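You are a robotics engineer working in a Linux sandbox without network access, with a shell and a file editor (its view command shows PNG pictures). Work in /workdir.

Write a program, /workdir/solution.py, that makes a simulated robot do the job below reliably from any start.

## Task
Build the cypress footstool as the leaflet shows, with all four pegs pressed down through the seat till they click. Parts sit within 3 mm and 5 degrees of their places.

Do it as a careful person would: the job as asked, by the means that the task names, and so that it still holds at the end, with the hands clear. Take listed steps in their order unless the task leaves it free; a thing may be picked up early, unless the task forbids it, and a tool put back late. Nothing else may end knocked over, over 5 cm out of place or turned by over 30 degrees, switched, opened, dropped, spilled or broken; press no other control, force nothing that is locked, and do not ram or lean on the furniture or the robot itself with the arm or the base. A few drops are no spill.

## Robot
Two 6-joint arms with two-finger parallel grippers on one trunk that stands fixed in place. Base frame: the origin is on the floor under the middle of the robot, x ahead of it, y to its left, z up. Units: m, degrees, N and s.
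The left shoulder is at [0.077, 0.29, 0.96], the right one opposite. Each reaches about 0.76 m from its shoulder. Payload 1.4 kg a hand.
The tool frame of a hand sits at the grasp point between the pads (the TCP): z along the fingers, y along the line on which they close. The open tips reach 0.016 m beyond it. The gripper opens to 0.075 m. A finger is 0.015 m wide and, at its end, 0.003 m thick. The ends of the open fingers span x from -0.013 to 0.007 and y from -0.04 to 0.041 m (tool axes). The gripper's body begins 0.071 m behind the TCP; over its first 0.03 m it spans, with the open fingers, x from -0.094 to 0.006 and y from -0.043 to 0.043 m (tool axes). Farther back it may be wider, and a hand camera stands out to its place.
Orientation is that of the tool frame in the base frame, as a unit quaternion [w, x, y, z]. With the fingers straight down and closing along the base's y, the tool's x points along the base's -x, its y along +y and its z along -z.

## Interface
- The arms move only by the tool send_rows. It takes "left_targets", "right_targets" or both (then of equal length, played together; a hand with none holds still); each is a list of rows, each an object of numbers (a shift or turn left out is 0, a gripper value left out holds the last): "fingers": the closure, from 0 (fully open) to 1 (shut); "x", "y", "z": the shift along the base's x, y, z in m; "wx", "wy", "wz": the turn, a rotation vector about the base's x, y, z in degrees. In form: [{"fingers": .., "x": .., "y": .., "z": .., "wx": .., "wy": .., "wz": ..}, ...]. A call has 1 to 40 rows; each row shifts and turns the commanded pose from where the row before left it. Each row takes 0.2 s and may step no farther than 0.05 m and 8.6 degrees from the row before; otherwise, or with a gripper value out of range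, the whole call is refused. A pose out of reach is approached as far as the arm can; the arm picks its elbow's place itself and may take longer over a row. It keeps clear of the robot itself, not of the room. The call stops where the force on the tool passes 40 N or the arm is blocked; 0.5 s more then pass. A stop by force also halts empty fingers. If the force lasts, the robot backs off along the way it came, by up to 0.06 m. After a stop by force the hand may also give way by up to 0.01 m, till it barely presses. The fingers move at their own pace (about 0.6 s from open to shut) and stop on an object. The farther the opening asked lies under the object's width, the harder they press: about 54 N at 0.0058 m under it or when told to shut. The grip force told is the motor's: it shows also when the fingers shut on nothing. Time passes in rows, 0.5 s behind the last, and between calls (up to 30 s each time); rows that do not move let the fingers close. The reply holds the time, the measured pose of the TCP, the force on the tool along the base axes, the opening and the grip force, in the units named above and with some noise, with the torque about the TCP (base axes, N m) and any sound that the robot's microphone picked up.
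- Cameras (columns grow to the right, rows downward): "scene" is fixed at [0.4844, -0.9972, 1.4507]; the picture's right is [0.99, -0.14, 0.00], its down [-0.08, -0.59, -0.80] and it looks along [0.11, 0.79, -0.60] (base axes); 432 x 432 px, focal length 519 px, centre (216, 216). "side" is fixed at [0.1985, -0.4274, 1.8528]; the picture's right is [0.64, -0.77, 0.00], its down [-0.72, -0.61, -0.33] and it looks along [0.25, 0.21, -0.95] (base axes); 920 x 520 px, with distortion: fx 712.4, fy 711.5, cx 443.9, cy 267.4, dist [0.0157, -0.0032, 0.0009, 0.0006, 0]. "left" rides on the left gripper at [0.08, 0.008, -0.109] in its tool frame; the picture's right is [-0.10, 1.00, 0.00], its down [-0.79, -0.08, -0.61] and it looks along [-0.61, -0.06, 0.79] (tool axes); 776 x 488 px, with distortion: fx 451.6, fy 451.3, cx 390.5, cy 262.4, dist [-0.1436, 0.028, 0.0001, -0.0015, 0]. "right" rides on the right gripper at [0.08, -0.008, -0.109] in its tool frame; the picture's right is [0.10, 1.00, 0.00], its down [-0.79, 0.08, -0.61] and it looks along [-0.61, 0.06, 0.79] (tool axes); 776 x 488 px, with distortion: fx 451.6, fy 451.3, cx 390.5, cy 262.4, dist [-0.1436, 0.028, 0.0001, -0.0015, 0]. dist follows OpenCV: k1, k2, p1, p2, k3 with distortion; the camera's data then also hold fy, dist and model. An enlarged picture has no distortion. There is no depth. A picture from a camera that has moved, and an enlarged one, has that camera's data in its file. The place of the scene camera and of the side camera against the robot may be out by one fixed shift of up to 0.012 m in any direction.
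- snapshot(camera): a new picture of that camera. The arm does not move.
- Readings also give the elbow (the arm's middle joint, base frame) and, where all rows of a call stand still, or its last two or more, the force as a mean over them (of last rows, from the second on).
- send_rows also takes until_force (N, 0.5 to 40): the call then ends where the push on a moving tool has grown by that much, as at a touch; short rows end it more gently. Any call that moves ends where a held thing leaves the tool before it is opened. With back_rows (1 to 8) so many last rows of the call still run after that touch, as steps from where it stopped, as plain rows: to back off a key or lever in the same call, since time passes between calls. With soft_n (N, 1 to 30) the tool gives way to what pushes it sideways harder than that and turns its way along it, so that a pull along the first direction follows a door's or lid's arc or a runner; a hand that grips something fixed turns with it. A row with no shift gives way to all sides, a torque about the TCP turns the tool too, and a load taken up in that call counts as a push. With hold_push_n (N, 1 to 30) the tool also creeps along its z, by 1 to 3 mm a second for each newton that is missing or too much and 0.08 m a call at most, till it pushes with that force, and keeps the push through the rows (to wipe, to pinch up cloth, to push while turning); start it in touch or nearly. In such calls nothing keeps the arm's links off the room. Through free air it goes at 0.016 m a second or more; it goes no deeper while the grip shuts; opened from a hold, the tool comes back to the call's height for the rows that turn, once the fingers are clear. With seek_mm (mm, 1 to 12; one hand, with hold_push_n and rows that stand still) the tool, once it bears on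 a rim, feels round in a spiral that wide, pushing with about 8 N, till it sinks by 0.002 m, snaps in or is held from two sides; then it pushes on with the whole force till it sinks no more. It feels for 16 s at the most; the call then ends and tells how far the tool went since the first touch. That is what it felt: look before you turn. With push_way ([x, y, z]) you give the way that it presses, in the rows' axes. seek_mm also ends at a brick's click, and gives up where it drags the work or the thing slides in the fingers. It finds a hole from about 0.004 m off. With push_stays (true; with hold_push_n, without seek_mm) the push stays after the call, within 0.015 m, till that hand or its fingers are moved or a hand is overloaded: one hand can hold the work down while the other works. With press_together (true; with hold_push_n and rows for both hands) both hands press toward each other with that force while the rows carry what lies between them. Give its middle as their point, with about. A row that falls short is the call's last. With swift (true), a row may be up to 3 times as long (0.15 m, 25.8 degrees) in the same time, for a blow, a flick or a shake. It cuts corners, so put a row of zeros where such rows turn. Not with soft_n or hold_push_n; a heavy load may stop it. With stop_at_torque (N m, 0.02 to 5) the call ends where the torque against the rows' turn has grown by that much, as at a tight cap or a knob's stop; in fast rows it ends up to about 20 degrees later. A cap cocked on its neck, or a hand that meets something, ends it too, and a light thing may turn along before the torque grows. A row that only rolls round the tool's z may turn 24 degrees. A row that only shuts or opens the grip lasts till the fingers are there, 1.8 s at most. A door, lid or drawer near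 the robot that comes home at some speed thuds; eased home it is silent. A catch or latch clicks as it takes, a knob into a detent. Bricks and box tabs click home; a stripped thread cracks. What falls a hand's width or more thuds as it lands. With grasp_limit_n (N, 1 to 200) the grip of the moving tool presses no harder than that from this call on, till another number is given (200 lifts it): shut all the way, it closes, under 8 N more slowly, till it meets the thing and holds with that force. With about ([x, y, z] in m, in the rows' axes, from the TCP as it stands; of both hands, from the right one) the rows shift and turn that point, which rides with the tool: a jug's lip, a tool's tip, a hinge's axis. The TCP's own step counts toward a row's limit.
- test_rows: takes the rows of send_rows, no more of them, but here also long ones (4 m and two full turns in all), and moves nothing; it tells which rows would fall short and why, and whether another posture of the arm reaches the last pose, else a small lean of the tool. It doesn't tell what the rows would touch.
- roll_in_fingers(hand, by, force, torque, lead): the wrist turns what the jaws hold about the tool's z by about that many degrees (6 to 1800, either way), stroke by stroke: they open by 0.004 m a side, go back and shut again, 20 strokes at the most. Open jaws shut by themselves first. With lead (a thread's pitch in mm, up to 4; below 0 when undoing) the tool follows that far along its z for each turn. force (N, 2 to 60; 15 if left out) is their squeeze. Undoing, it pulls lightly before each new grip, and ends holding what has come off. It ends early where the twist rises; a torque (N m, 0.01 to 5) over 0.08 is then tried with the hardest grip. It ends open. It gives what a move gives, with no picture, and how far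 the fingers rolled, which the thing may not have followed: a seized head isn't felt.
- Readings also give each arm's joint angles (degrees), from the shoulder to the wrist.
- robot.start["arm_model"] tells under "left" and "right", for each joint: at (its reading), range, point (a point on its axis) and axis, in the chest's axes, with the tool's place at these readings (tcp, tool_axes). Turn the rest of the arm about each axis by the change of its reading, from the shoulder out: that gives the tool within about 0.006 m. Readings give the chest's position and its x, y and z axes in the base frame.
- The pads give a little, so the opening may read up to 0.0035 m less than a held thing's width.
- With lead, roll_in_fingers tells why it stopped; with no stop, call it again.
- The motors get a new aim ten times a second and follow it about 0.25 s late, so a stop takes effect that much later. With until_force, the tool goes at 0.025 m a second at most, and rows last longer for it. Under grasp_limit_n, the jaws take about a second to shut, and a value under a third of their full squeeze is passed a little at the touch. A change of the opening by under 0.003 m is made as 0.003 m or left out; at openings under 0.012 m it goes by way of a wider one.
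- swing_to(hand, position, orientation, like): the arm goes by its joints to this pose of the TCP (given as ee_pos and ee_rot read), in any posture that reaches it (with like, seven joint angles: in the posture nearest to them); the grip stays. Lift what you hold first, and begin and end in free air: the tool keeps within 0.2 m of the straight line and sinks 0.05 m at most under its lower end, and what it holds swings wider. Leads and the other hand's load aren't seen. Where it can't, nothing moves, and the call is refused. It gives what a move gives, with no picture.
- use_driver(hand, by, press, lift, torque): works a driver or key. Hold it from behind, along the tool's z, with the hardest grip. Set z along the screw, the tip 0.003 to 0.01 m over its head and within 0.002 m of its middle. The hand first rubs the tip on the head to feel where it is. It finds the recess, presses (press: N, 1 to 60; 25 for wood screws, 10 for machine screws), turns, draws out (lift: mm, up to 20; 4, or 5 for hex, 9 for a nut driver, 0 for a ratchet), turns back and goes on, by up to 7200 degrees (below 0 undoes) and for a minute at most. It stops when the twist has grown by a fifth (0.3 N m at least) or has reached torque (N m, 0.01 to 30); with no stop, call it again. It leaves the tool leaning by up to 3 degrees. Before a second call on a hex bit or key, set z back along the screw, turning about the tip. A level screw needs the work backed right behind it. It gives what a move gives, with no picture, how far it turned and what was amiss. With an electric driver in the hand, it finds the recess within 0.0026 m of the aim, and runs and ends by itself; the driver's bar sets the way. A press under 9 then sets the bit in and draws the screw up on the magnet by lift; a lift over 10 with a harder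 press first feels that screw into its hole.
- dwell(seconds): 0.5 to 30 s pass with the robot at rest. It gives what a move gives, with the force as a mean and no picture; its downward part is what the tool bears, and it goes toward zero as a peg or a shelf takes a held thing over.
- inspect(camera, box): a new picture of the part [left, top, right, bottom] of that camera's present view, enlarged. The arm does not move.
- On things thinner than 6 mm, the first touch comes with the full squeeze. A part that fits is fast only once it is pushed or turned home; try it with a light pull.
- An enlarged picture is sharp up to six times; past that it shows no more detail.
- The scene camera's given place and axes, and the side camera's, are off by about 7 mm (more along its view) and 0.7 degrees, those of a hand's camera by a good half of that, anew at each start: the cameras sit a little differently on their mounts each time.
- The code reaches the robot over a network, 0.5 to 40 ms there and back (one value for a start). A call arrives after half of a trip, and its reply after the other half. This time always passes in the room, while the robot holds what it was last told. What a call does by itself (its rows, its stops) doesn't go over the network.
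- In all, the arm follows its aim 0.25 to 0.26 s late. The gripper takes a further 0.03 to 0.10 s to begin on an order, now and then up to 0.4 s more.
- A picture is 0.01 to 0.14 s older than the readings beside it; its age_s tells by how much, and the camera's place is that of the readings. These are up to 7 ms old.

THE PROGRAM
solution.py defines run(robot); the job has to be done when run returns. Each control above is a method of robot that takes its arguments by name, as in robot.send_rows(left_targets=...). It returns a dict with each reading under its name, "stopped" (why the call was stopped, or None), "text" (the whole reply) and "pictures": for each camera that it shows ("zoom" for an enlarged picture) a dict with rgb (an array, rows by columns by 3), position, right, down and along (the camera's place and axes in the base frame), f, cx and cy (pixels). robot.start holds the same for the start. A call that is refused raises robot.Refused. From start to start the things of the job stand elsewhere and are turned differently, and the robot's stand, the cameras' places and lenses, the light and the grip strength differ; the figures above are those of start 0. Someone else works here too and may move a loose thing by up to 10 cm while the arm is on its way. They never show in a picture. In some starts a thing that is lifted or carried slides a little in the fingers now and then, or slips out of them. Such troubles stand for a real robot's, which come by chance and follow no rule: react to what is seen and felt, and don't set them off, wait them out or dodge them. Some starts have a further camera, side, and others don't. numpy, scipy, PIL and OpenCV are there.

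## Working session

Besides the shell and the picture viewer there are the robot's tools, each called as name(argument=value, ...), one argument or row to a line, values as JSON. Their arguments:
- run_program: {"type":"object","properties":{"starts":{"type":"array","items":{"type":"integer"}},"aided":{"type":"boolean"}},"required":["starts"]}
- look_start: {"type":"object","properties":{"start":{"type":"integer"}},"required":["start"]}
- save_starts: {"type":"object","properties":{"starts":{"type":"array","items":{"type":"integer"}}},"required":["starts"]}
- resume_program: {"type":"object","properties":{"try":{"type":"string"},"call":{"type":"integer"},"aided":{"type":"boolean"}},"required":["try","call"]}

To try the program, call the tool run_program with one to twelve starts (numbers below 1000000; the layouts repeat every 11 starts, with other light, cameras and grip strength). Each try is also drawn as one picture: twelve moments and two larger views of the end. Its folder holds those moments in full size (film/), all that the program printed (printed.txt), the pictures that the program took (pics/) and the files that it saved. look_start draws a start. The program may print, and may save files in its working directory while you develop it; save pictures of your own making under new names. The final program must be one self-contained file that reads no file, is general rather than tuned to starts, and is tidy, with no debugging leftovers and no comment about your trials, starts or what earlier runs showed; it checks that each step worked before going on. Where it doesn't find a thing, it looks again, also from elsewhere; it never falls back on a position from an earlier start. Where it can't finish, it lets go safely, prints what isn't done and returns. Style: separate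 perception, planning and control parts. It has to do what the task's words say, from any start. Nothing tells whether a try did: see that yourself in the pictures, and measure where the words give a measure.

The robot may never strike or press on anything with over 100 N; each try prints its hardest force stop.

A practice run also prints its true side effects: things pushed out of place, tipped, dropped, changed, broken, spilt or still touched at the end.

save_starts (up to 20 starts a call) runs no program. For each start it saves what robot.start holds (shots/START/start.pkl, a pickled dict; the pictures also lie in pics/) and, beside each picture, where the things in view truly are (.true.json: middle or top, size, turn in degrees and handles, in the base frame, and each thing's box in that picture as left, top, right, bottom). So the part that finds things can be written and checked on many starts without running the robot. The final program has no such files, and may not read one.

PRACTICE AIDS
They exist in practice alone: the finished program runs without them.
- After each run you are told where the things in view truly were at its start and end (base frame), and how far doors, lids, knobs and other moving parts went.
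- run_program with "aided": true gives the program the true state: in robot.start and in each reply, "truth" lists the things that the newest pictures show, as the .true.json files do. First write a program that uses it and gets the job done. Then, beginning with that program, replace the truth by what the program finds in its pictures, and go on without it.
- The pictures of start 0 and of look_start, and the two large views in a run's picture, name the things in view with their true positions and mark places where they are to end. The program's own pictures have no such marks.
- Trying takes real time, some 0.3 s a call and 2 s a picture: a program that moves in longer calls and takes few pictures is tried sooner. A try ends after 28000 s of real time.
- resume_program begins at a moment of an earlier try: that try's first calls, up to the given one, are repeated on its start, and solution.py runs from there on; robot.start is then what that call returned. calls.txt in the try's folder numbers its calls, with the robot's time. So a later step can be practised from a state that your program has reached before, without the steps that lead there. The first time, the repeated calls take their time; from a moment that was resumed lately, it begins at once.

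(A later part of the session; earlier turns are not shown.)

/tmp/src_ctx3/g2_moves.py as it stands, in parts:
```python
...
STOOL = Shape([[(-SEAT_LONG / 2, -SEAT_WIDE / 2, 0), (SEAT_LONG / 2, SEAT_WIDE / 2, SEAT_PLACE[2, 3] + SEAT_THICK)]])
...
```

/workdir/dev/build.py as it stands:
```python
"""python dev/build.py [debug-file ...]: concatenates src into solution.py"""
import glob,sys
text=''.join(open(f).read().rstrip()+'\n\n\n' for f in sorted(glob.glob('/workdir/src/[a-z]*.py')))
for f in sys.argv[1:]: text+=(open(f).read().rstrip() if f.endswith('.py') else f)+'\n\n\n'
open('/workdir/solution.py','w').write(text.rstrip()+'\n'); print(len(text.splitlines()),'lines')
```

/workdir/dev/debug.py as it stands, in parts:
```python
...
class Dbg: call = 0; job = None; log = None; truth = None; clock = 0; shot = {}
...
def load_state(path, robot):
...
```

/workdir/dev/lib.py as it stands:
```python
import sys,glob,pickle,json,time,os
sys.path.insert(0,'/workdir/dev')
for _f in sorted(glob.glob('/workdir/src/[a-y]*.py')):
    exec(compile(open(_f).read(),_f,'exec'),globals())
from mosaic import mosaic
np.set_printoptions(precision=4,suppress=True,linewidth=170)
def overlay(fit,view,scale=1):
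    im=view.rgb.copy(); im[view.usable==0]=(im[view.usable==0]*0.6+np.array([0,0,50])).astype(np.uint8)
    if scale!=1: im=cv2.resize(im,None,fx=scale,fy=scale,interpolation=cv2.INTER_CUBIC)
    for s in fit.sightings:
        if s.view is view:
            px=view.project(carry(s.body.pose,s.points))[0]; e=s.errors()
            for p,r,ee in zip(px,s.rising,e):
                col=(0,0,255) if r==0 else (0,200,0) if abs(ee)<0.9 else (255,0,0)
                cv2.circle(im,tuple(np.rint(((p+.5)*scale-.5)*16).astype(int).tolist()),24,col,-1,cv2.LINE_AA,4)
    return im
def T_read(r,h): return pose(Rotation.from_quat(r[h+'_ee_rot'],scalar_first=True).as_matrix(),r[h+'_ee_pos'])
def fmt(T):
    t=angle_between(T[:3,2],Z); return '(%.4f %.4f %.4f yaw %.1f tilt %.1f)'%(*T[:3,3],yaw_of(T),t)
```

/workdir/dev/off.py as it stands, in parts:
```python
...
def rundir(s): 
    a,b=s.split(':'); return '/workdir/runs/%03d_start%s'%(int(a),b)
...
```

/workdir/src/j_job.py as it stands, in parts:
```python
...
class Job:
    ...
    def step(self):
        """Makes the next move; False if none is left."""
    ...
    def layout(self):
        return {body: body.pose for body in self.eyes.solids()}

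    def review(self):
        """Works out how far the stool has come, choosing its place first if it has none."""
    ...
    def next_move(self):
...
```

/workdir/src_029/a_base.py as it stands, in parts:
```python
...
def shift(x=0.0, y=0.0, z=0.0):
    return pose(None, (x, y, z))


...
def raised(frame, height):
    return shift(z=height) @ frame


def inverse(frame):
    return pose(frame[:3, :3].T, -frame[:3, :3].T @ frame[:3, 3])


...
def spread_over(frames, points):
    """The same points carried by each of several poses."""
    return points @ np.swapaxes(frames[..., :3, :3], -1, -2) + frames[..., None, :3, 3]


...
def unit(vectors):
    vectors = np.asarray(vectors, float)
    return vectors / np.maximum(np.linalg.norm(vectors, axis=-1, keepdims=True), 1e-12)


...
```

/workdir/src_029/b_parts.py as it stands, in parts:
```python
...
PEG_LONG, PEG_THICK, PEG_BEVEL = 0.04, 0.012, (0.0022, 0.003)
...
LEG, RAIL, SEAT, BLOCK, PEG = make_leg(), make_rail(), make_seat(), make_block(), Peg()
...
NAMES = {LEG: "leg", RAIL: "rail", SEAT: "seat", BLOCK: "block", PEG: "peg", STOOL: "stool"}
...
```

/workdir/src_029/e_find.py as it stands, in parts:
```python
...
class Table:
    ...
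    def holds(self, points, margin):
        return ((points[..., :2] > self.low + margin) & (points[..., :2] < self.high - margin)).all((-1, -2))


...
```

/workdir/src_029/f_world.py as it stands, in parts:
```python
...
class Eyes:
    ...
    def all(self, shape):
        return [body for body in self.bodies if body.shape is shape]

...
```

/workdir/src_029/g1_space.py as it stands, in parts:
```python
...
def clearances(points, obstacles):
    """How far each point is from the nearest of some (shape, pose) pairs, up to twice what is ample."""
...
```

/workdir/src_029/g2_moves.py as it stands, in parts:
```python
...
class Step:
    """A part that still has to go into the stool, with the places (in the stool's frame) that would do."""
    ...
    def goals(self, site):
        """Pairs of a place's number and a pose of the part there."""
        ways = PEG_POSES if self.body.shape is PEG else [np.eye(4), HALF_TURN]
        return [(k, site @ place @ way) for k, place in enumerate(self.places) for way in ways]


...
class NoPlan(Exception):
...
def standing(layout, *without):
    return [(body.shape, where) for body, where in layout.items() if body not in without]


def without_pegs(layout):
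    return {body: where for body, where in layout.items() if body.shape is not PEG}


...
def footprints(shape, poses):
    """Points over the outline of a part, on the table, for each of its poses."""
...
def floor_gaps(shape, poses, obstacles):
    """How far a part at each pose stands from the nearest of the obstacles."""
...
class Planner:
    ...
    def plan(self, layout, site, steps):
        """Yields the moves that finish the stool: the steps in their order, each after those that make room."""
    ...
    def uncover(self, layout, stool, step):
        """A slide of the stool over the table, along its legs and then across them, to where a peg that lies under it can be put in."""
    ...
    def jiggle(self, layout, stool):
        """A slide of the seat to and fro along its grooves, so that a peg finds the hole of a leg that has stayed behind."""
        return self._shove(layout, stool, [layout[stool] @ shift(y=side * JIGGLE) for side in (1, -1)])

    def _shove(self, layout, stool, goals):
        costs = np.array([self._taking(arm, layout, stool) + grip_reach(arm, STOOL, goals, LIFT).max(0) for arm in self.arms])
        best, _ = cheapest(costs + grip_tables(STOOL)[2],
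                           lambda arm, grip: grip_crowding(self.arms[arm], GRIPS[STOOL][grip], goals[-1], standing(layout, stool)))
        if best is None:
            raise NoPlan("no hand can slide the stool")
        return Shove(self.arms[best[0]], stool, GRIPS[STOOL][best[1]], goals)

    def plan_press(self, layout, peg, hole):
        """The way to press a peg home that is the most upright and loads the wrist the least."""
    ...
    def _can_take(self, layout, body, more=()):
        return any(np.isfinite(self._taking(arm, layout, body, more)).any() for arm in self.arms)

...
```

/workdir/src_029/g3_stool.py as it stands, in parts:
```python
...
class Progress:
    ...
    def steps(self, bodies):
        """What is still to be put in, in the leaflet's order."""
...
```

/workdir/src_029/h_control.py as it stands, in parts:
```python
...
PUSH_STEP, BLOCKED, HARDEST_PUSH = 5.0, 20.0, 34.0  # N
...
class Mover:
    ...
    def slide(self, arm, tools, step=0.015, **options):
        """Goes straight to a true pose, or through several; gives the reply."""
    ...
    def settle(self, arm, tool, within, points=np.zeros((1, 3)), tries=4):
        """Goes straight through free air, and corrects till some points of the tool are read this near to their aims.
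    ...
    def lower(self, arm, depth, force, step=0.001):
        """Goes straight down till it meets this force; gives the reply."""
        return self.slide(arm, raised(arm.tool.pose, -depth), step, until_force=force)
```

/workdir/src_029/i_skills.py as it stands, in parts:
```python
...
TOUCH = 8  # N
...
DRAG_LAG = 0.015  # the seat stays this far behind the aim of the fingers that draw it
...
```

View /workdir/view/m1.png

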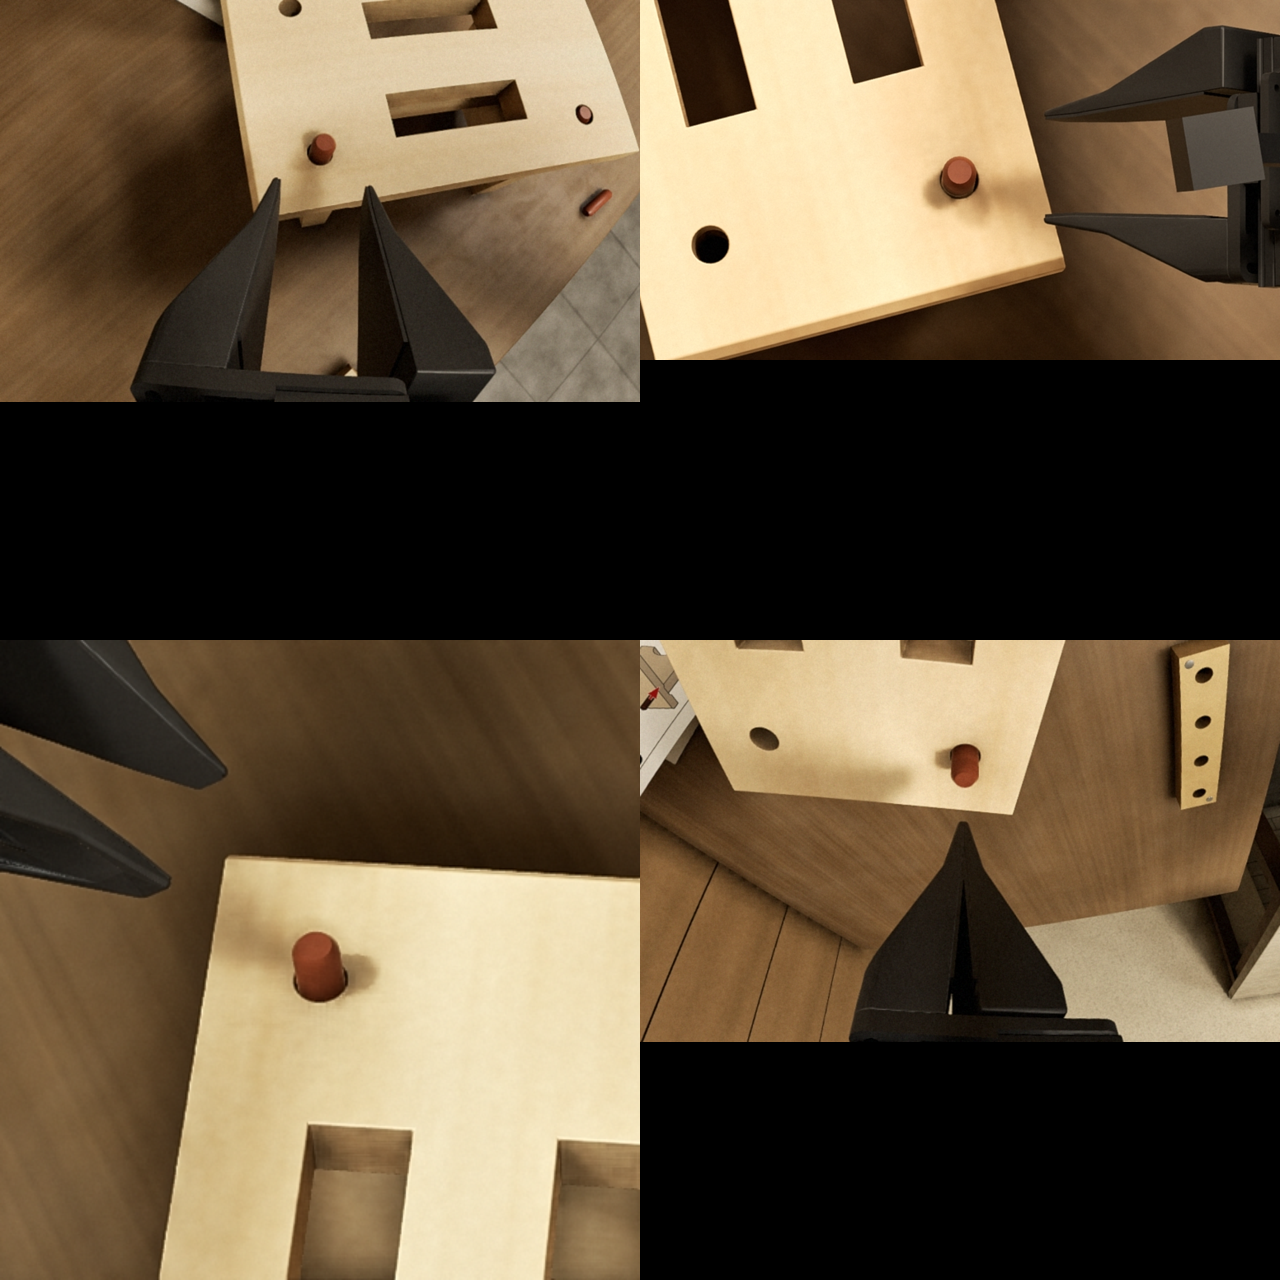

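```bash
cd /workdir; cat dev/off.py | head -40; ls runs/030_start110/pics | awk -F_ '$1>=415 && $1<=450' | grep png | tr '\n' ' '
```

```text
"""Offline access to a run's checkpoints and pictures."""
from lib import *
def run(robot): pass
exec(compile(open('/workdir/dev/debug.py').read(),'debug.py','exec'),globals())
if not os.environ.get("SAY"): say=lambda *a: None
def pic(d,call):
    files=sorted((f for f in glob.glob(f'{d}/pics/*.json') if 'true' not in f and not f.split('/')[-1].startswith('000')),key=lambda f:int(f.split('/')[-1].split('_')[0]))
    calls=[int(l.split()[0]) for l in open(d+'/calls.txt') if l.split()[-1] in('snapshot','inspect')]
    f=files[calls.index(call)-len(calls)]; p=json.load(open(f)); p['rgb']=cv2.imread(f[:-5]+'.png')[:,:,::-1].copy(); p['call']=call; return p
def rundir(s): 
    a,b=s.split(':'); return '/workdir/runs/%03d_start%s'%(int(a),b)
def looks(d): return sorted(int(f.split('look')[-1][:-4]) for f in glob.glob(d+'/ck/look*.pkl'))
def load_look(d,call):
    job,(vs,focus,more,kw)=load_state(f'{d}/ck/look{call}.pkl',None); Dbg.job=job; Dbg.call=call
    return job,[job.eyes.view(c,pic(d,k)) for c,k in vs],focus,more,kw
def drawn(view,bodies,width=None):
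    im=view.rgb.copy(); im[view.usable==0]=(im[view.usable==0]*0.6+np.array([0,0,50])).astype(np.uint8)
    for b in bodies:
        s=sight(view,b,bodies)
        if s is None: continue
        find_edges(s,3*max(1,s.coarseness/1.2)); e=s.errors()
        for p,r,ee in zip(s.pixels,s.rising,e):
            col=(0,0,255) if r==0 else (0,220,0) if abs(ee)<s.coarseness else (255,0,0)
            cv2.circle(im,tuple(np.rint(p*16).astype(int).tolist()),30,col,-1,cv2.LINE_AA,4)
    return im if width is None else cv2.resize(im,None,fx=width/im.shape[1],fy=width/im.shape[1],interpolation=cv2.INTER_AREA)
if __name__=='__main__':
    d=rundir(sys.argv[1]); ims=[]; labels=[]
    for c in sys.argv[2:]:
        job,views,focus,more,kw=load_look(d,int(c)); job.eyes.track(views,focus,*more,**kw)
        for v in views:
            im=drawn(v,job.eyes.bodies); k=min(int(os.environ.get('W',640))/im.shape[1],int(os.environ.get('W',640))*0.63/im.shape[0])
            ims.append(cv2.resize(im,None,fx=k,fy=k,interpolation=cv2.INTER_AREA)); labels.append('%s %s'%(v.call,v.camera.name))
    mosaic(ims,int(os.environ.get('C',2)),'/workdir/view/m1.png',labels)
418_side.png 419_left.png 421_right.png 422_zoom.png 427_right.png 437_right.png 438_zoom.png 439_zoom.png 444_side.png 445_scene.png 446_left.png 447_right.png 450_right.png 
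```

```bash
cd /workdir/dev; W=560 C=3 python off.py 30:110 213 221 399 2>&1 | tail -3; sed -n '447,462p' ../runs/030_start110/log.txt | cut -c1-200
```

```text
== step at call 399 564s 23:32:40
withdraw left 
withdraw right 
   400 571s r n3 cmd[0.2 -0.1 40.0] 0.0d got[0.5 0.2 40.9] F[-2 1 -0] w54.7 g0    
survey 
park left   
   401 573s l n7 cmd[19.1 78.3 -2.7] 35.0d got[17.7 77.9 -3.3] F[0 0 -0] w74.9 g0    
park right   
   402 574s r n7 cmd[-184.7 -70.3 26.0] 6.1d got[-184.8 -71.4 26.1] F[1 -2 1] w74.9 g0    
 look 406 iclr 2.0s B 0.84/159 d[-0.0 0.4 -0.0] 0.1 S 0.42/672 d[-3.1 -6.4 0.0] 0.1 P 0.72/45 tool l[-0.1 -1.0 -0.1] 0.2 s[3 3 3] r[0.3 -2.9 1.3] 0.8 s[3 3 3]
search 
park left    
   407 587s l n5 cmd[-18.0 -77.7 2.1] 23.8d got[-17.3 -77.4 2.9] F[1 -0 1] w74.9 g0    
   408 590s r n11 cmd[139.4 111.9 -62.0] 70.5d got[139.9 113.9 -63.0] F[-2 0 -0] w74.9 g0    
 look 409 r 0.2s  tool r[1.5 0.4 1.5] 0.6 s[3 3 3]
park left    
```

View /workdir/view/m1.png

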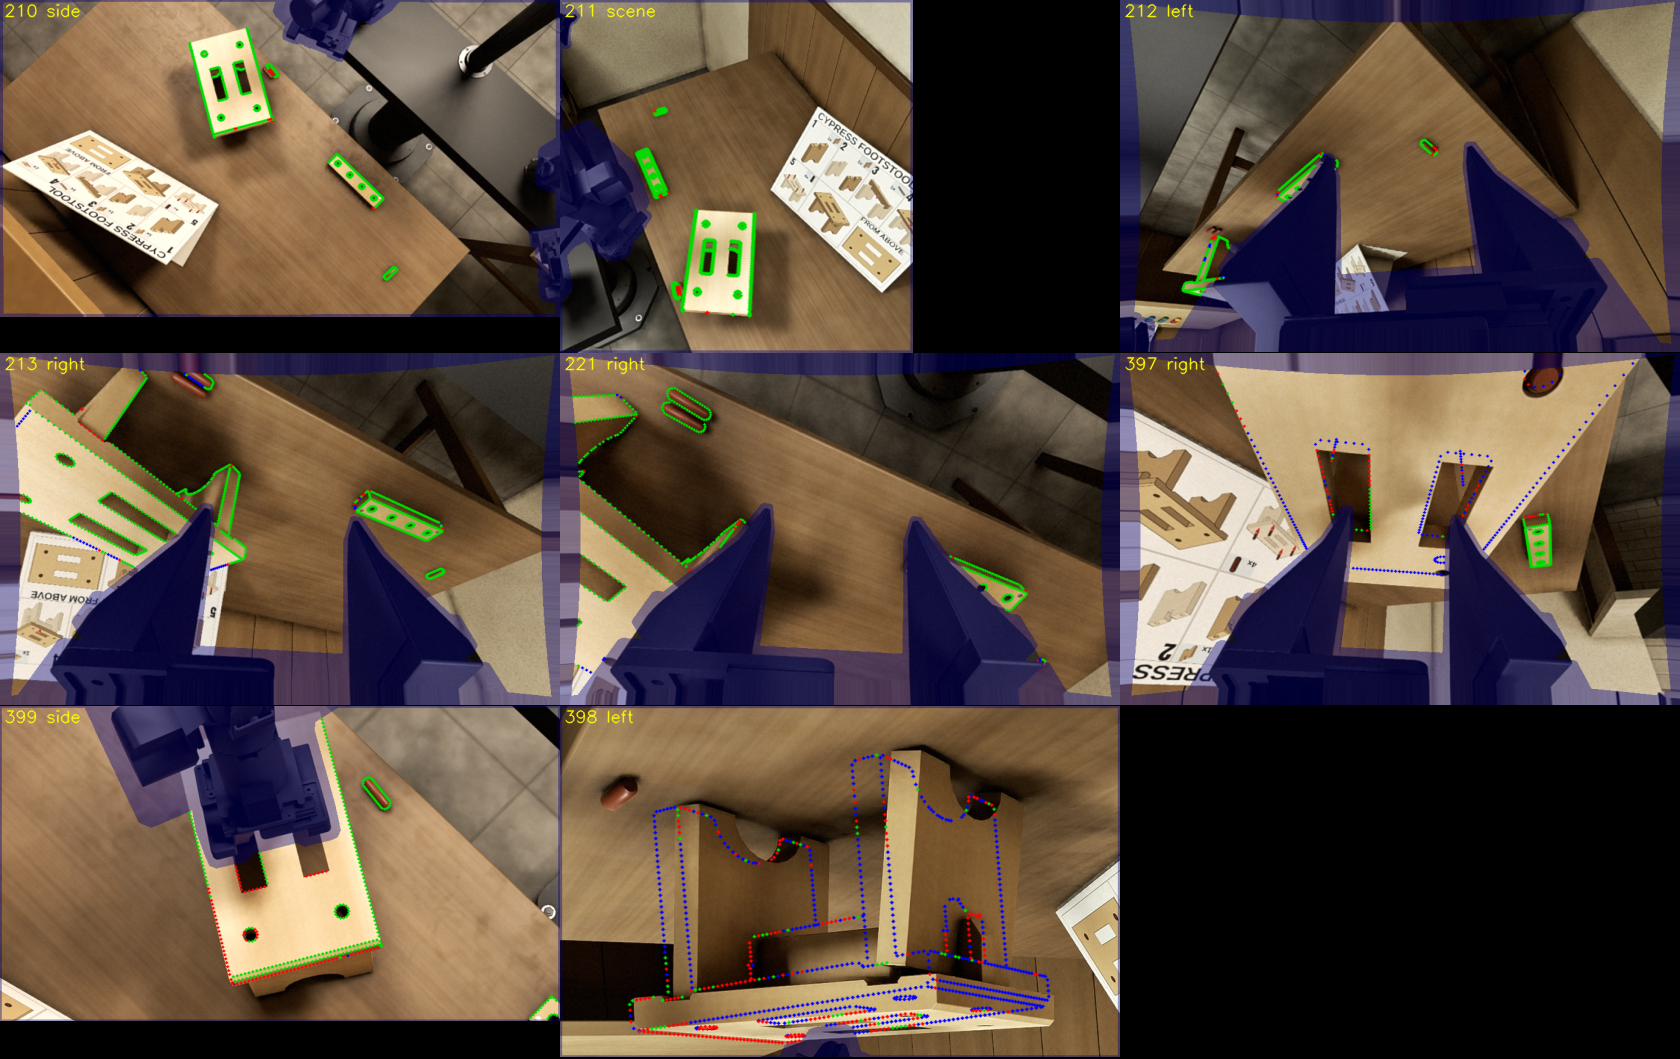

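```bash
cd /workdir; dev/ed <<'E'
cut('g2', '    def uncover(self, layout, stool, step):', '    def jiggle(', '''    def uncover(self, layout, stool, steps):
        """A slide of the stool, along its legs and then across them, to where the pegs under it can be put in: all, or else one."""
        where, pegs, partial = layout[stool], [step.body for step in steps], None
        cores = spread_over(np.array([layout[peg] for peg in pegs]), np.linspace(-0.38, 0.38, 5)[:, None] * Z * PEG_LONG)
        others = standing(layout, stool, *pegs)
        slides = itertools.product(np.linspace(-0.3, 0.3, 13), np.linspace(-0.16, 0.16, 17))
        for x, y in sorted(slides, key=lambda slide: math.hypot(2 * slide[0], slide[1]))[1:]:
            swept = np.array([where @ shift(x * max(share - 1, 0), y * min(share, 1)) for share in np.linspace(0.1, 2, 20)])
            goal, moved = swept[-1], {**layout, stool: swept[-1]}
            brushed = clearances(cores, [(STOOL, passed) for passed in swept]).min() < PEG_THICK / 4
            if brushed or floor_gaps(STOOL, swept, others).min() < 0.005 or not self.table.holds(footprints(STOOL, swept), 0).all():
                continue
            with suppress(NoPlan):
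                if any(self._can_take(moved, peg) for peg in pegs):
                    shove = self._shove(layout, stool, [swept[9]] * bool(x * y) + [goal])
                    for move in self.plan(moved, goal, steps):
                        if move.place is not None:
                            self.plan_press(without_pegs(moved), None, goal @ move.place)
                            partial = partial or shove
                    return shove
        if partial is None:
            raise NoPlan("a peg lies where no hand can take it")
        return partial

''')
sub('j_', '''            turned = inverse(progress.stool.pose) @ progress.site
            return self.planner.uncover(self.layout(), progress.stool, Step(steps[0].body, [turned @ place for place in steps[0].places]))
''', '''            places = [inverse(progress.stool.pose) @ progress.site @ place for place in steps[0].places]
            return self.planner.uncover(self.layout(), progress.stool, [Step(step.body, places) for step in steps])
''')
sub('i_', '''        ends = [shift(*DRAG_LAG * unit((goal - start)[:3, 3])) @ goal for start, goal in zip([stool.pose, *move.goals], move.goals)]
        self.mover.slide(arm, raised(ends + move.goals[-1:], 0.002) @ inverse(arm.in_hand), 0.005, until_force=BLOCKED)
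        self.mover.lower(arm, 0.005, TOUCH)
''', '''        ends = [goal @ shift(*OVERSHOOT * unit((inverse(start) @ goal)[:3, 3])) for start, goal in zip([stool.pose, *move.goals], move.goals)]
        self.mover.slide(arm, raised(ends, 0.002) @ inverse(arm.in_hand), 0.005, until_force=BLOCKED)
        self.mover.settle(arm, move.goals[-1] @ inverse(arm.in_hand), 0.003)
        self.mover.lower(arm, 0.005, TOUCH)
''')
sub('i_', '''SHORTFALL = {''', '''OVERSHOOT = np.array([0.03, DRAG_LAG, 0])  # legs lean when the stool is slid across them; coming back stands them up
SHORTFALL = {''')
E
grep -n "def cut" -A8 dev/ed; sed -n '/def uncover/,/def jiggle/p' src/g2_moves.py | head -5; cat dev/t8.py dev/t3.py | head -60
```

```text
    def uncover(self, layout, stool, steps):
        """A slide of the stool, along its legs and then across them, to where the pegs under it can be put in: all, or else one."""
        where, pegs, partial = layout[stool], [step.body for step in steps], None
        cores = spread_over(np.array([layout[peg] for peg in pegs]), np.linspace(-0.38, 0.38, 5)[:, None] * Z * PEG_LONG)
        others = standing(layout, stool, *pegs)
from off import *
ims=[]
for s in sys.argv[1:]:
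    job,_=load_state(f'/workdir/mc/{s}.pkl',None); Dbg.job=job; e=job.eyes
    im=np.full((420,620,3),255,np.uint8)
    px=lambda p:(int(310-p[1]*550),int(420-(p[0]-0.1)*550))
    for b,T in job.layout().items():
        cv2.polylines(im,[np.array([px(q) for q in footprints(b.shape,[T])[0]])],True,(200,0,0) if b.shape is PEG else (0,0,0),1)
    if job.progress: cv2.polylines(im,[np.array([px(q) for q in footprints(STOOL,[job.progress.site])[0]])],True,(0,160,0),1)
    cv2.rectangle(im,px(e.table.low),px(e.table.high),(0,150,255),1)
    for sd in (1,-1):
        for r in (0.5,0.6): cv2.circle(im,px((SWING_AXIS[0],sd*SWING_AXIS[1])),int(r*550),(200,200,200),1)
    ims.append(im); print(s,job.progress and (fp(job.progress.site),job.progress.pressed),[(NAMES.get(b.shape),fp(T)) for b,T in job.layout().items() if b.shape in (PEG,RAIL)])
mosaic(ims,3,'/workdir/view/m1.png',sys.argv[1:])
from off import *
from plan1 import describe
for a in sys.argv[1:]:
    r,s,c=a.split(':'); d=rundir(r+':'+s)
    job,_=load_state(f'{d}/ck/move{c}.pkl',None); Dbg.job=job; job.review(); pr=job.progress; t=time.time()
    print(a,fmt(pr.site),pr.pressed,[ (NAMES.get(b.shape),fmt(b.pose)) for b in job.layout() if b.shape is PEG])
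    try: m=job.next_move(); print('  ',describe(m),fmt(m.goal))
    except NoPlan as e: print('  ',e)
    print('  %.1fs'%(time.time()-t))
```

```bash
cd /workdir; dev/ed <<'E'
sub('i_', '''raised(ends, 0.002) @ inverse(arm.in_hand), 0.005, until_force=BLOCKED)
        self.mover.settle(arm, move.goals[-1] @ inverse(arm.in_hand), 0.003)
''', '''raised(ends + move.goals[-1:], 0.002) @ inverse(arm.in_hand), 0.005, until_force=BLOCKED)
''')
sub('i_', 'OVERSHOOT = np.array([0.03,', 'OVERSHOOT = np.array([0.035,')
E
cd dev; cat > t3b.py <<'E'
from off import *
from plan1 import describe
for a in sys.argv[1:]:
    r,s,c=a.split(':'); d=rundir(r+':'+s)
    job,_=load_state(f'{d}/ck/move{c}.pkl',None); Dbg.job=job; job.review(); pr=job.progress; t=time.time()
    print(a,fmt(pr.site),pr.pressed,[ (NAMES.get(b.shape),fmt(b.pose)) for b in job.layout() if b.shape is PEG], job.eyes.table)
    try:
        m=job.next_move(); print('  ',type(m).__name__, m.arm.hand,[fmt(inverse(m.body.pose)@g) for g in getattr(m,'goals',[])],[fmt(g) for g in getattr(m,'goals',[])])
    except NoPlan as e: print('  ',e)
    print('  %.1fs'%(time.time()-t))
E
python t3b.py 30:110:289 30:110:377
```

```text
30:110:289 (0.4394 -0.3991 0.7400 yaw 60.4 tilt 0.0) {0, 1} [('peg', '(0.3112 -0.3798 0.7460 yaw 99.8 tilt 90.0)'), ('peg', '(0.3258 -0.3828 0.7460 yaw -12.8 tilt 90.0)')] Table(low=array([ 0.296, -0.612]), high=array([0.6759, 0.324 ]))
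   Shove right ['(-0.0000 -0.0600 0.0000 yaw 0.0 tilt 0.0)'] ['(0.4916 -0.4287 0.7400 yaw 60.4 tilt 0.0)']
  4.0s
30:110:377 (0.5217 -0.2472 0.7400 yaw 59.7 tilt 0.0) {0, 1, 3} [('peg', '(0.3263 -0.3821 0.7460 yaw 88.2 tilt 90.0)')] Table(low=array([ 0.296, -0.612]), high=array([0.6759, 0.324 ]))
   Shove right ['(-0.0000 -0.0200 -0.0000 yaw 0.0 tilt 0.0)', '(-0.1500 -0.0200 0.0000 yaw 0.0 tilt 0.0)'] ['(0.5390 -0.2573 0.7400 yaw 59.7 tilt 0.0)', '(0.4634 -0.3868 0.7400 yaw 59.7 tilt 0.0)']
  5.7s
```

```bash
cd /workdir; python dev/build.py dev/debug.py LAST_TROUBLE=8 LAST_CALL=520 "RESUME='/workdir/runs/030_start110/ck/move377.pkl'"; sed -n '375,379p' runs/030_start110/calls.txt
```

```text
3269 lines
375 528.5 s send_rows
376 530.4 s send_rows
377 532.1 s send_rows
378 536.5 s send_rows
379 536.5 s snapshot
```

resume_program(
  try="030_start110",
  call=377,
)

```text
start 110: the program ran to its end; ended at 647 s after 77 calls; force stops 0; side effects: none; picture: runs/031_start110/film.png
truly, at the start (base frame, m): footstool leg middle [0.507, -0.158, 0.806], turned -99.0 degrees; footstool leg middle [0.439, -0.446, 0.806], turned -51.0 degrees; footstool rail middle [0.505, -0.261, 0.762], turned -29.0 degrees; footstool seat middle [0.512, 0.029, 0.751], turned 97.0 degrees; cherry peg middle [0.489, 0.239, 0.746], turned -110.0 degrees; cherry peg middle [0.348, -0.292, 0.746], turned 176.0 degrees; cherry peg middle [0.38, 0.189, 0.746], turned -16.0 degrees; cherry peg middle [0.313, -0.385, 0.746], turned -15.0 degrees
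truly, at the end (base frame, m): footstool leg middle [0.514, -0.308, 0.806], turned -120.0 degrees; footstool leg middle [0.426, -0.455, 0.806], turned -121.0 degrees; footstool rail middle [0.47, -0.381, 0.845], turned 59.0 degrees; footstool seat middle [0.47, -0.381, 0.879], turned 59.0 degrees; cherry peg middle [0.387, -0.43, 0.871], turned -105.0 degrees; cherry peg middle [0.553, -0.331, 0.871], turned -21.0 degrees; cherry peg middle [0.466, -0.477, 0.871], turned 169.0 degrees; cherry peg middle [0.474, -0.285, 0.871], turned -180.0 degrees
The stool is built, and all four pegs have clicked home.
calls 454 clock 647.1
```

```bash
cd /workdir; for s in 107 113 116; do echo "--- $s"; grep -B18 -A12 "TROUBLE.*between" runs/030_start$s/log.txt | grep -v "^withdraw\|^survey\|^park\|^= site" | cut -c1-150; done
```

```text
--- 107
   176 227s l n15 cmd[-187.8 430.4 66.2] 44.2d got[-188.4 432.2 66.7] F[0 0 -0] w74.8 g0    
 look 178 il 0.7s B 0.88/89 P 1.00/15 P 1.00/16 P 1.00/16 P 0.81/28 S 0.93/498 tool l[-0.1 0.1 -2.3] 0.2 s[2 3 3]
take right peg [314.2 238.5 746.0] y68.7 t90.0  
   179 233s r n21 cmd[77.9 510.4 -233.2] 52.5d got[77.7 509.5 -231.9] F[-0 -2 -0] w31.9 g0    
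 look 180 r 0.4s P 0.95/38 d[0.3 0.6 -0.0] 1.2 tool r[0.5 -1.5 -4.2] 0.7 s[5 4 6]
   181 236s r n13 cmd[3.2 -17.5 -24.8] 21.0d got[3.6 -16.6 -27.0] F[1 2 -0] w31.9 g0    
 look 182 r 0.3s  tool r[-2.2 -2.8 -3.7] 0.9 s[5 4 6]
   183 238s r n1 cmd[1.9 0.7 -4.0] 0.8d got[1.2 -0.5 -2.7] F[-0 -1 1] w31.9 g0    
   184 240s r n4 cmd[-0.4 35.4 -30.2] 0.3d got[0.5 36.5 -29.9] F[-1 -3 0] w31.9 g0 {'until_force': 20.0}   
   185 241s r n1 cmd[-0.8 -1.1 -0.9] 0.5d got[-0.2 -0.7 -0.6] F[0 -1 1] w31.9 g0    
   186 242s r n1 cmd[-0.7 -0.7 -0.5] 0.2d got[-1.5 -1.5 -1.4] F[-0 -0 -0] w31.9 g0    
 look 187 r 0.3s  tool r[1.7 -1.7 -1.5] 0.3 s[4 3 4]
   188 243s r n1 cmd[-1.5 2.1 -1.0] 0.4d got[-0.9 2.7 1.0] F[-1 -1 0] w31.9 g0    
   189 243s r n1 cmd[-0.3 -0.4 -1.2] 0.1d got[-0.8 -1.2 -1.7] F[1 0 0] w31.9 g0    
   190 245s r n8 cmd[0.0 0.1 -8.0] 0.0d got[-0.4 0.2 -2.4] F[1 1 3] w31.9 g0 {'until_force': 8} STOP in row 6 (right hand): touch  ['stopped in row 6 
   191 247s r n1 cmd[0.0 0.0 0.0] 0.0d got[0.4 0.5 -0.1] F[-1 -1 1] w0.0 g15 {'grasp_limit_n': 6}   
   192 248s r n1 cmd[0.0 0.0 0.0] 0.0d got[0.0 0.0 0.0] F[-0 -0 1] w0.0 g15 {'grasp_limit_n': 200}   
   193 249s r n4 cmd[1.1 -34.5 33.6] 0.1d got[0.8 -33.5 32.0] F[2 2 -2] w0.0 g15    
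!! TROUBLE at 193 the peg was not between the fingers < transfer take grasp
== step at call 193 249s 23:21:50
   194 252s r n11 cmd[-0.4 -0.7 159.8] 0.0d got[0.8 -1.8 158.9] F[-2 -1 -1] w0.0 g15    
   195 254s l n7 cmd[23.8 76.6 2.1] 34.6d got[24.3 76.2 1.9] F[-1 0 -1] w74.8 g0    
   196 258s r n15 cmd[-80.9 -493.3 44.8] 73.9d got[-81.4 -493.5 47.7] F[1 -1 0] w74.9 g0    
 look 200 iclr 1.2s B 0.86/345 P 0.94/56 P 0.97/51 P 1.00/37 S 0.94/762 tool l[1.0 0.1 0.5] 0.4 s[3 3 3] r[0.4 1.4 0.3] 0.4 s[3 2 3]
 look 200 iclr 0.9s B 0.86/346 P 0.96/57 P 0.97/51 P 1.00/37 S 0.94/762 P 0.92/66 tool
--- 113
   214 297s l n12 cmd[-17.2 159.2 0.6] 72.6d got[-17.9 158.3 0.9] F[-1 0 -0] w74.8 g0    
 look 216 il 0.6s B 0.90/187 P 0.98/39 P 1.00/11 P 0.98/29 S 0.99/69 tool l[3.3 -2.4 0.3] 1.1 s[3 3 3]
take right peg [385.1 9.5 746.0] y92.1 t90.0  
   217 303s r n20 cmd[-96.3 416.3 -93.3] 121.7d got[-97.6 416.4 -92.8] F[0 1 1] w32.0 g0    
 look 218 r 0.2s P 1.00/39 d[-0.2 1.0 -0.0] 0.1 tool r[1.0 -2.5 -2.4] 0.8 s[4 4 4]
   219 305s r n9 cmd[0.6 -23.2 -50.9] 31.9d got[2.2 -24.5 -52.1] F[1 0 0] w32.0 g0    
 look 220 r 0.2s  tool r[-0.7 -3.9 -1.7] 0.5 s[4 4 4]
   221 306s r n1 cmd[-0.6 3.5 -2.4] 0.3d got[0.0 2.9 -1.4] F[0 -1 1] w32.0 g0    
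   222 309s r n4 cmd[-1.7 34.4 -30.1] 0.2d got[-2.9 35.7 -29.5] F[-1 -1 0] w32.0 g0 {'until_force': 20.0}   
   223 310s r n1 cmd[0.7 -1.5 -0.8] 0.4d got[1.0 -1.4 -1.4] F[-0 -2 1] w32.0 g0    
 look 224 r 0.4s b 0.62/70 p 0.33/24 tool
   225 311s r n1 cmd[0.6 -1.2 -3.0] 0.4d got[0.6 -1.2 -3.4] F[1 -1 0] w32.0 g0    
   226 313s r n8 cmd[-0.0 -0.0 -8.0] 0.0d got[-0.3 1.1 -1.0] F[-0 -1 1] w32.0 g0 {'until_force': 8} STOP in row 7 (right hand): touch  ['stopped in ro
   227 315s r n1 cmd[0.0 0.0 0.0] 0.0d got[-0.4 -0.3 -0.3] F[0 -1 2] w0.0 g9 {'grasp_limit_n': 6}   
   228 316s r n1 cmd[0.0 0.0 0.0] 0.0d got[0.0 0.0 0.0] F[0 -0 1] w0.0 g9 {'grasp_limit_n': 200}   
   229 317s r n4 cmd[1.0 -33.9 34.0] 0.1d got[2.3 -35.3 32.1] F[1 1 -1] w0.0 g9    
!! TROUBLE at 229 the peg was not between the fingers < transfer take grasp
== step at call 229 317s 23:24:28
   230 320s r n12 cmd[63.2 50.3 159.6] 0.0d got[63.0 50.9 160.9] F[-2 -1 -0] w0.0 g9    
   231 322s l n6 cmd[17.0 -152.4 -3.8] 27.6d got[17.5 -152.7 -5.4] F[1 0 0] w74.8 g0    
   232 325s r n13 cmd[-200.0 -387.7 50.1] 57.6d got[-199.9 -386.6 50.9] F[0 -0 1] w75.0 g0    
 look 236 iclr 1.1s B 0.89/269 P 0.99/60 P 0.97/50 S 0.91/796 tool l[1.1 0.2 0.5] 0.6 s[3 2 3] r[1.0 -1.0 -0.2] 0.4 s[3 3 3]
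 look 236 iclr 0.6s B 0.89/269 P 0.99/60 P 0.96/50 S 0.91/796 P 1.00/39 tool
--- 116
== step at call 255 338s 23:24:42
   256 342s l n16 cmd[-311.3 212.2 123.6] 27.9d got[-311.8 210.3 124.3] F[-0 1 0] w75.0 g0    
 look 258 il 0.7s B 0.99/39 P 1.00/12 P 1.00/13 P 0.64/12 S 0.92/410 tool l[-2.9 -0.5 4.7] 0.9 s[2 2 3]
take right peg [349.1 75.1 746.0] y163.7 t90.0  
   259 346s r n16 cmd[93.5 356.3 -159.5] 42.7d got[92.8 355.5 -157.7] F[1 2 -0] w31.7 g0    
 look 260 r 0.5s P 1.00/39 d[-0.1 -0.4 0.0] 0.4 p 0.52/20 tool r[0.7 1.9 -5.0] 0.8 s[4 4 5]
   261 349s r n8 cmd[-24.4 -18.4 -53.0] 29.6d got[-24.0 -18.4 -55.2] F[0 0 0] w31.7 g0    
 look 262 r 0.3s  tool r[0.9 -1.9 -2.7] 0.8 s[4 5 5]
   263 350s r n1 cmd[-1.1 3.0 -1.8] 0.5d got[-1.2 3.1 -0.9] F[-0 -1 1] w31.7 g0    
   264 353s r n4 cmd[30.3 16.2 -29.7] 0.3d got[30.6 15.1 -28.9] F[-1 -2 1] w31.7 g0 {'until_force': 20.0}   
 look 265 r 0.5s b 0.63/141 tool r[-1.1 0.9 0.1] 0.3 s[3 3 3]
   266 354s r n1 cmd[1.0 -0.4 -4.7] 0.1d got[1.2 0.2 -4.8] F[-1 -1 1] w31.7 g0    
   267 356s r n8 cmd[-0.0 -0.0 -8.0] 0.0d got[0.3 0.0 -0.9] F[-0 -1 2] w31.7 g0 {'until_force': 8} STOP in row 4 (right hand): touch  ['stopped in row
   268 358s r n1 cmd[0.0 0.0 0.0] 0.0d got[0.3 0.6 0.3] F[1 -0 1] w0.0 g16 {'grasp_limit_n': 6}   
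   269 359s r n1 cmd[0.0 0.0 0.0] 0.0d got[0.0 0.0 0.0] F[-0 1 1] w0.0 g16 {'grasp_limit_n': 200}   
   270 360s r n4 cmd[-30.1 -16.3 33.7] 0.1d got[-31.9 -16.3 33.2] F[1 1 -1] w0.0 g16    
!! TROUBLE at 270 the peg was not between the fingers < transfer take grasp
== step at call 270 360s 23:25:17
   271 363s r n11 cmd[0.5 0.8 159.4] 0.0d got[1.5 0.9 158.2] F[-1 -1 -1] w0.0 g16    
   272 365s l n6 cmd[3.7 -1.3 -68.7] 30.2d got[2.6 -1.0 -69.1] F[-0 1 0] w75.0 g0    
   273 368s r n11 cmd[-74.0 -342.6 53.3] 26.8d got[-74.0 -343.0 56.1] F[1 1 0] w75.0 g0    
 look 277 iclr 1.1s B 0.91/375 P 0.87/66 P 0.91/43 S 0.90/510 tool l[0.0 -0.8 -0.4] 0.4 s[3 2 3] r[0.7 2.4 1.9] 0.6 s[3 2 3]
 look 277 iclr 0.8s B 0.90/375 P 0.90/66 P 0.91/43 S 0.90/510 P 0.86/47 tool
```

```bash
cd /workdir; for f in runs/0{27,28,29,30}_*/log.txt; do if grep -q "TROUBLE.*between" $f; then echo "--- $f"; grep "^take .* peg\|TROUBLE" $f | cut -c1-70 | grep -B1 -A3 between; fi; done
```

```text
--- runs/029_start95/log.txt
take right peg [396.7 110.1 746.0] y-115.8 t90.0  
!! TROUBLE at 226 the peg was not between the fingers < transfer take 
take right peg [448.4 82.7 746.0] y-137.8 t90.0  
take left peg [403.7 -15.5 746.0] y143.1 t90.0  
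take left peg [325.6 251.7 746.0] y157.6 t90.0  
--- runs/030_start107/log.txt
take right peg [314.2 238.5 746.0] y68.7 t90.0  
!! TROUBLE at 193 the peg was not between the fingers < transfer take 
take right peg [347.3 162.1 746.0] y123.5 t89.9  
take right peg [317.2 308.5 746.0] y-129.4 t90.0  
take left peg [397.3 49.1 746.0] y130.7 t90.0  
--- runs/030_start110/log.txt
take right peg [347.5 -286.4 746.0] y82.5 t90.0  
!! TROUBLE at 206 the peg was not between the fingers < transfer take 
take left peg [485.5 245.9 746.0] y176.3 t89.9  
take right peg [532.5 180.0 746.0] y-120.0 t90.0  
take right peg [311.0 -379.8 746.0] y-110.9 t90.0  
--- runs/030_start113/log.txt
take right peg [385.1 9.5 746.0] y92.1 t90.0  
!! TROUBLE at 229 the peg was not between the fingers < transfer take 
take right peg [358.8 -101.3 746.0] y-62.0 t90.0  
take left peg [326.1 201.5 746.0] y-64.4 t90.0  
take right peg [489.7 202.1 746.0] y-66.5 t90.0  
--- runs/030_start116/log.txt
take right peg [349.1 75.1 746.0] y163.7 t90.0  
!! TROUBLE at 270 the peg was not between the fingers < transfer take 
take left peg [430.5 265.8 746.0] y-110.3 t90.1  
!! TROUBLE at 291 the peg slipped out of the fingers < transfer fit_in
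take right peg [389.5 -12.2 746.0] y-137.9 t90.0  
```

```bash
cd /workdir; cp -r src src_032; python dev/build.py dev/debug.py LAST_TROUBLE=14 LAST_CALL=1200
```

```text
3266 lines
```

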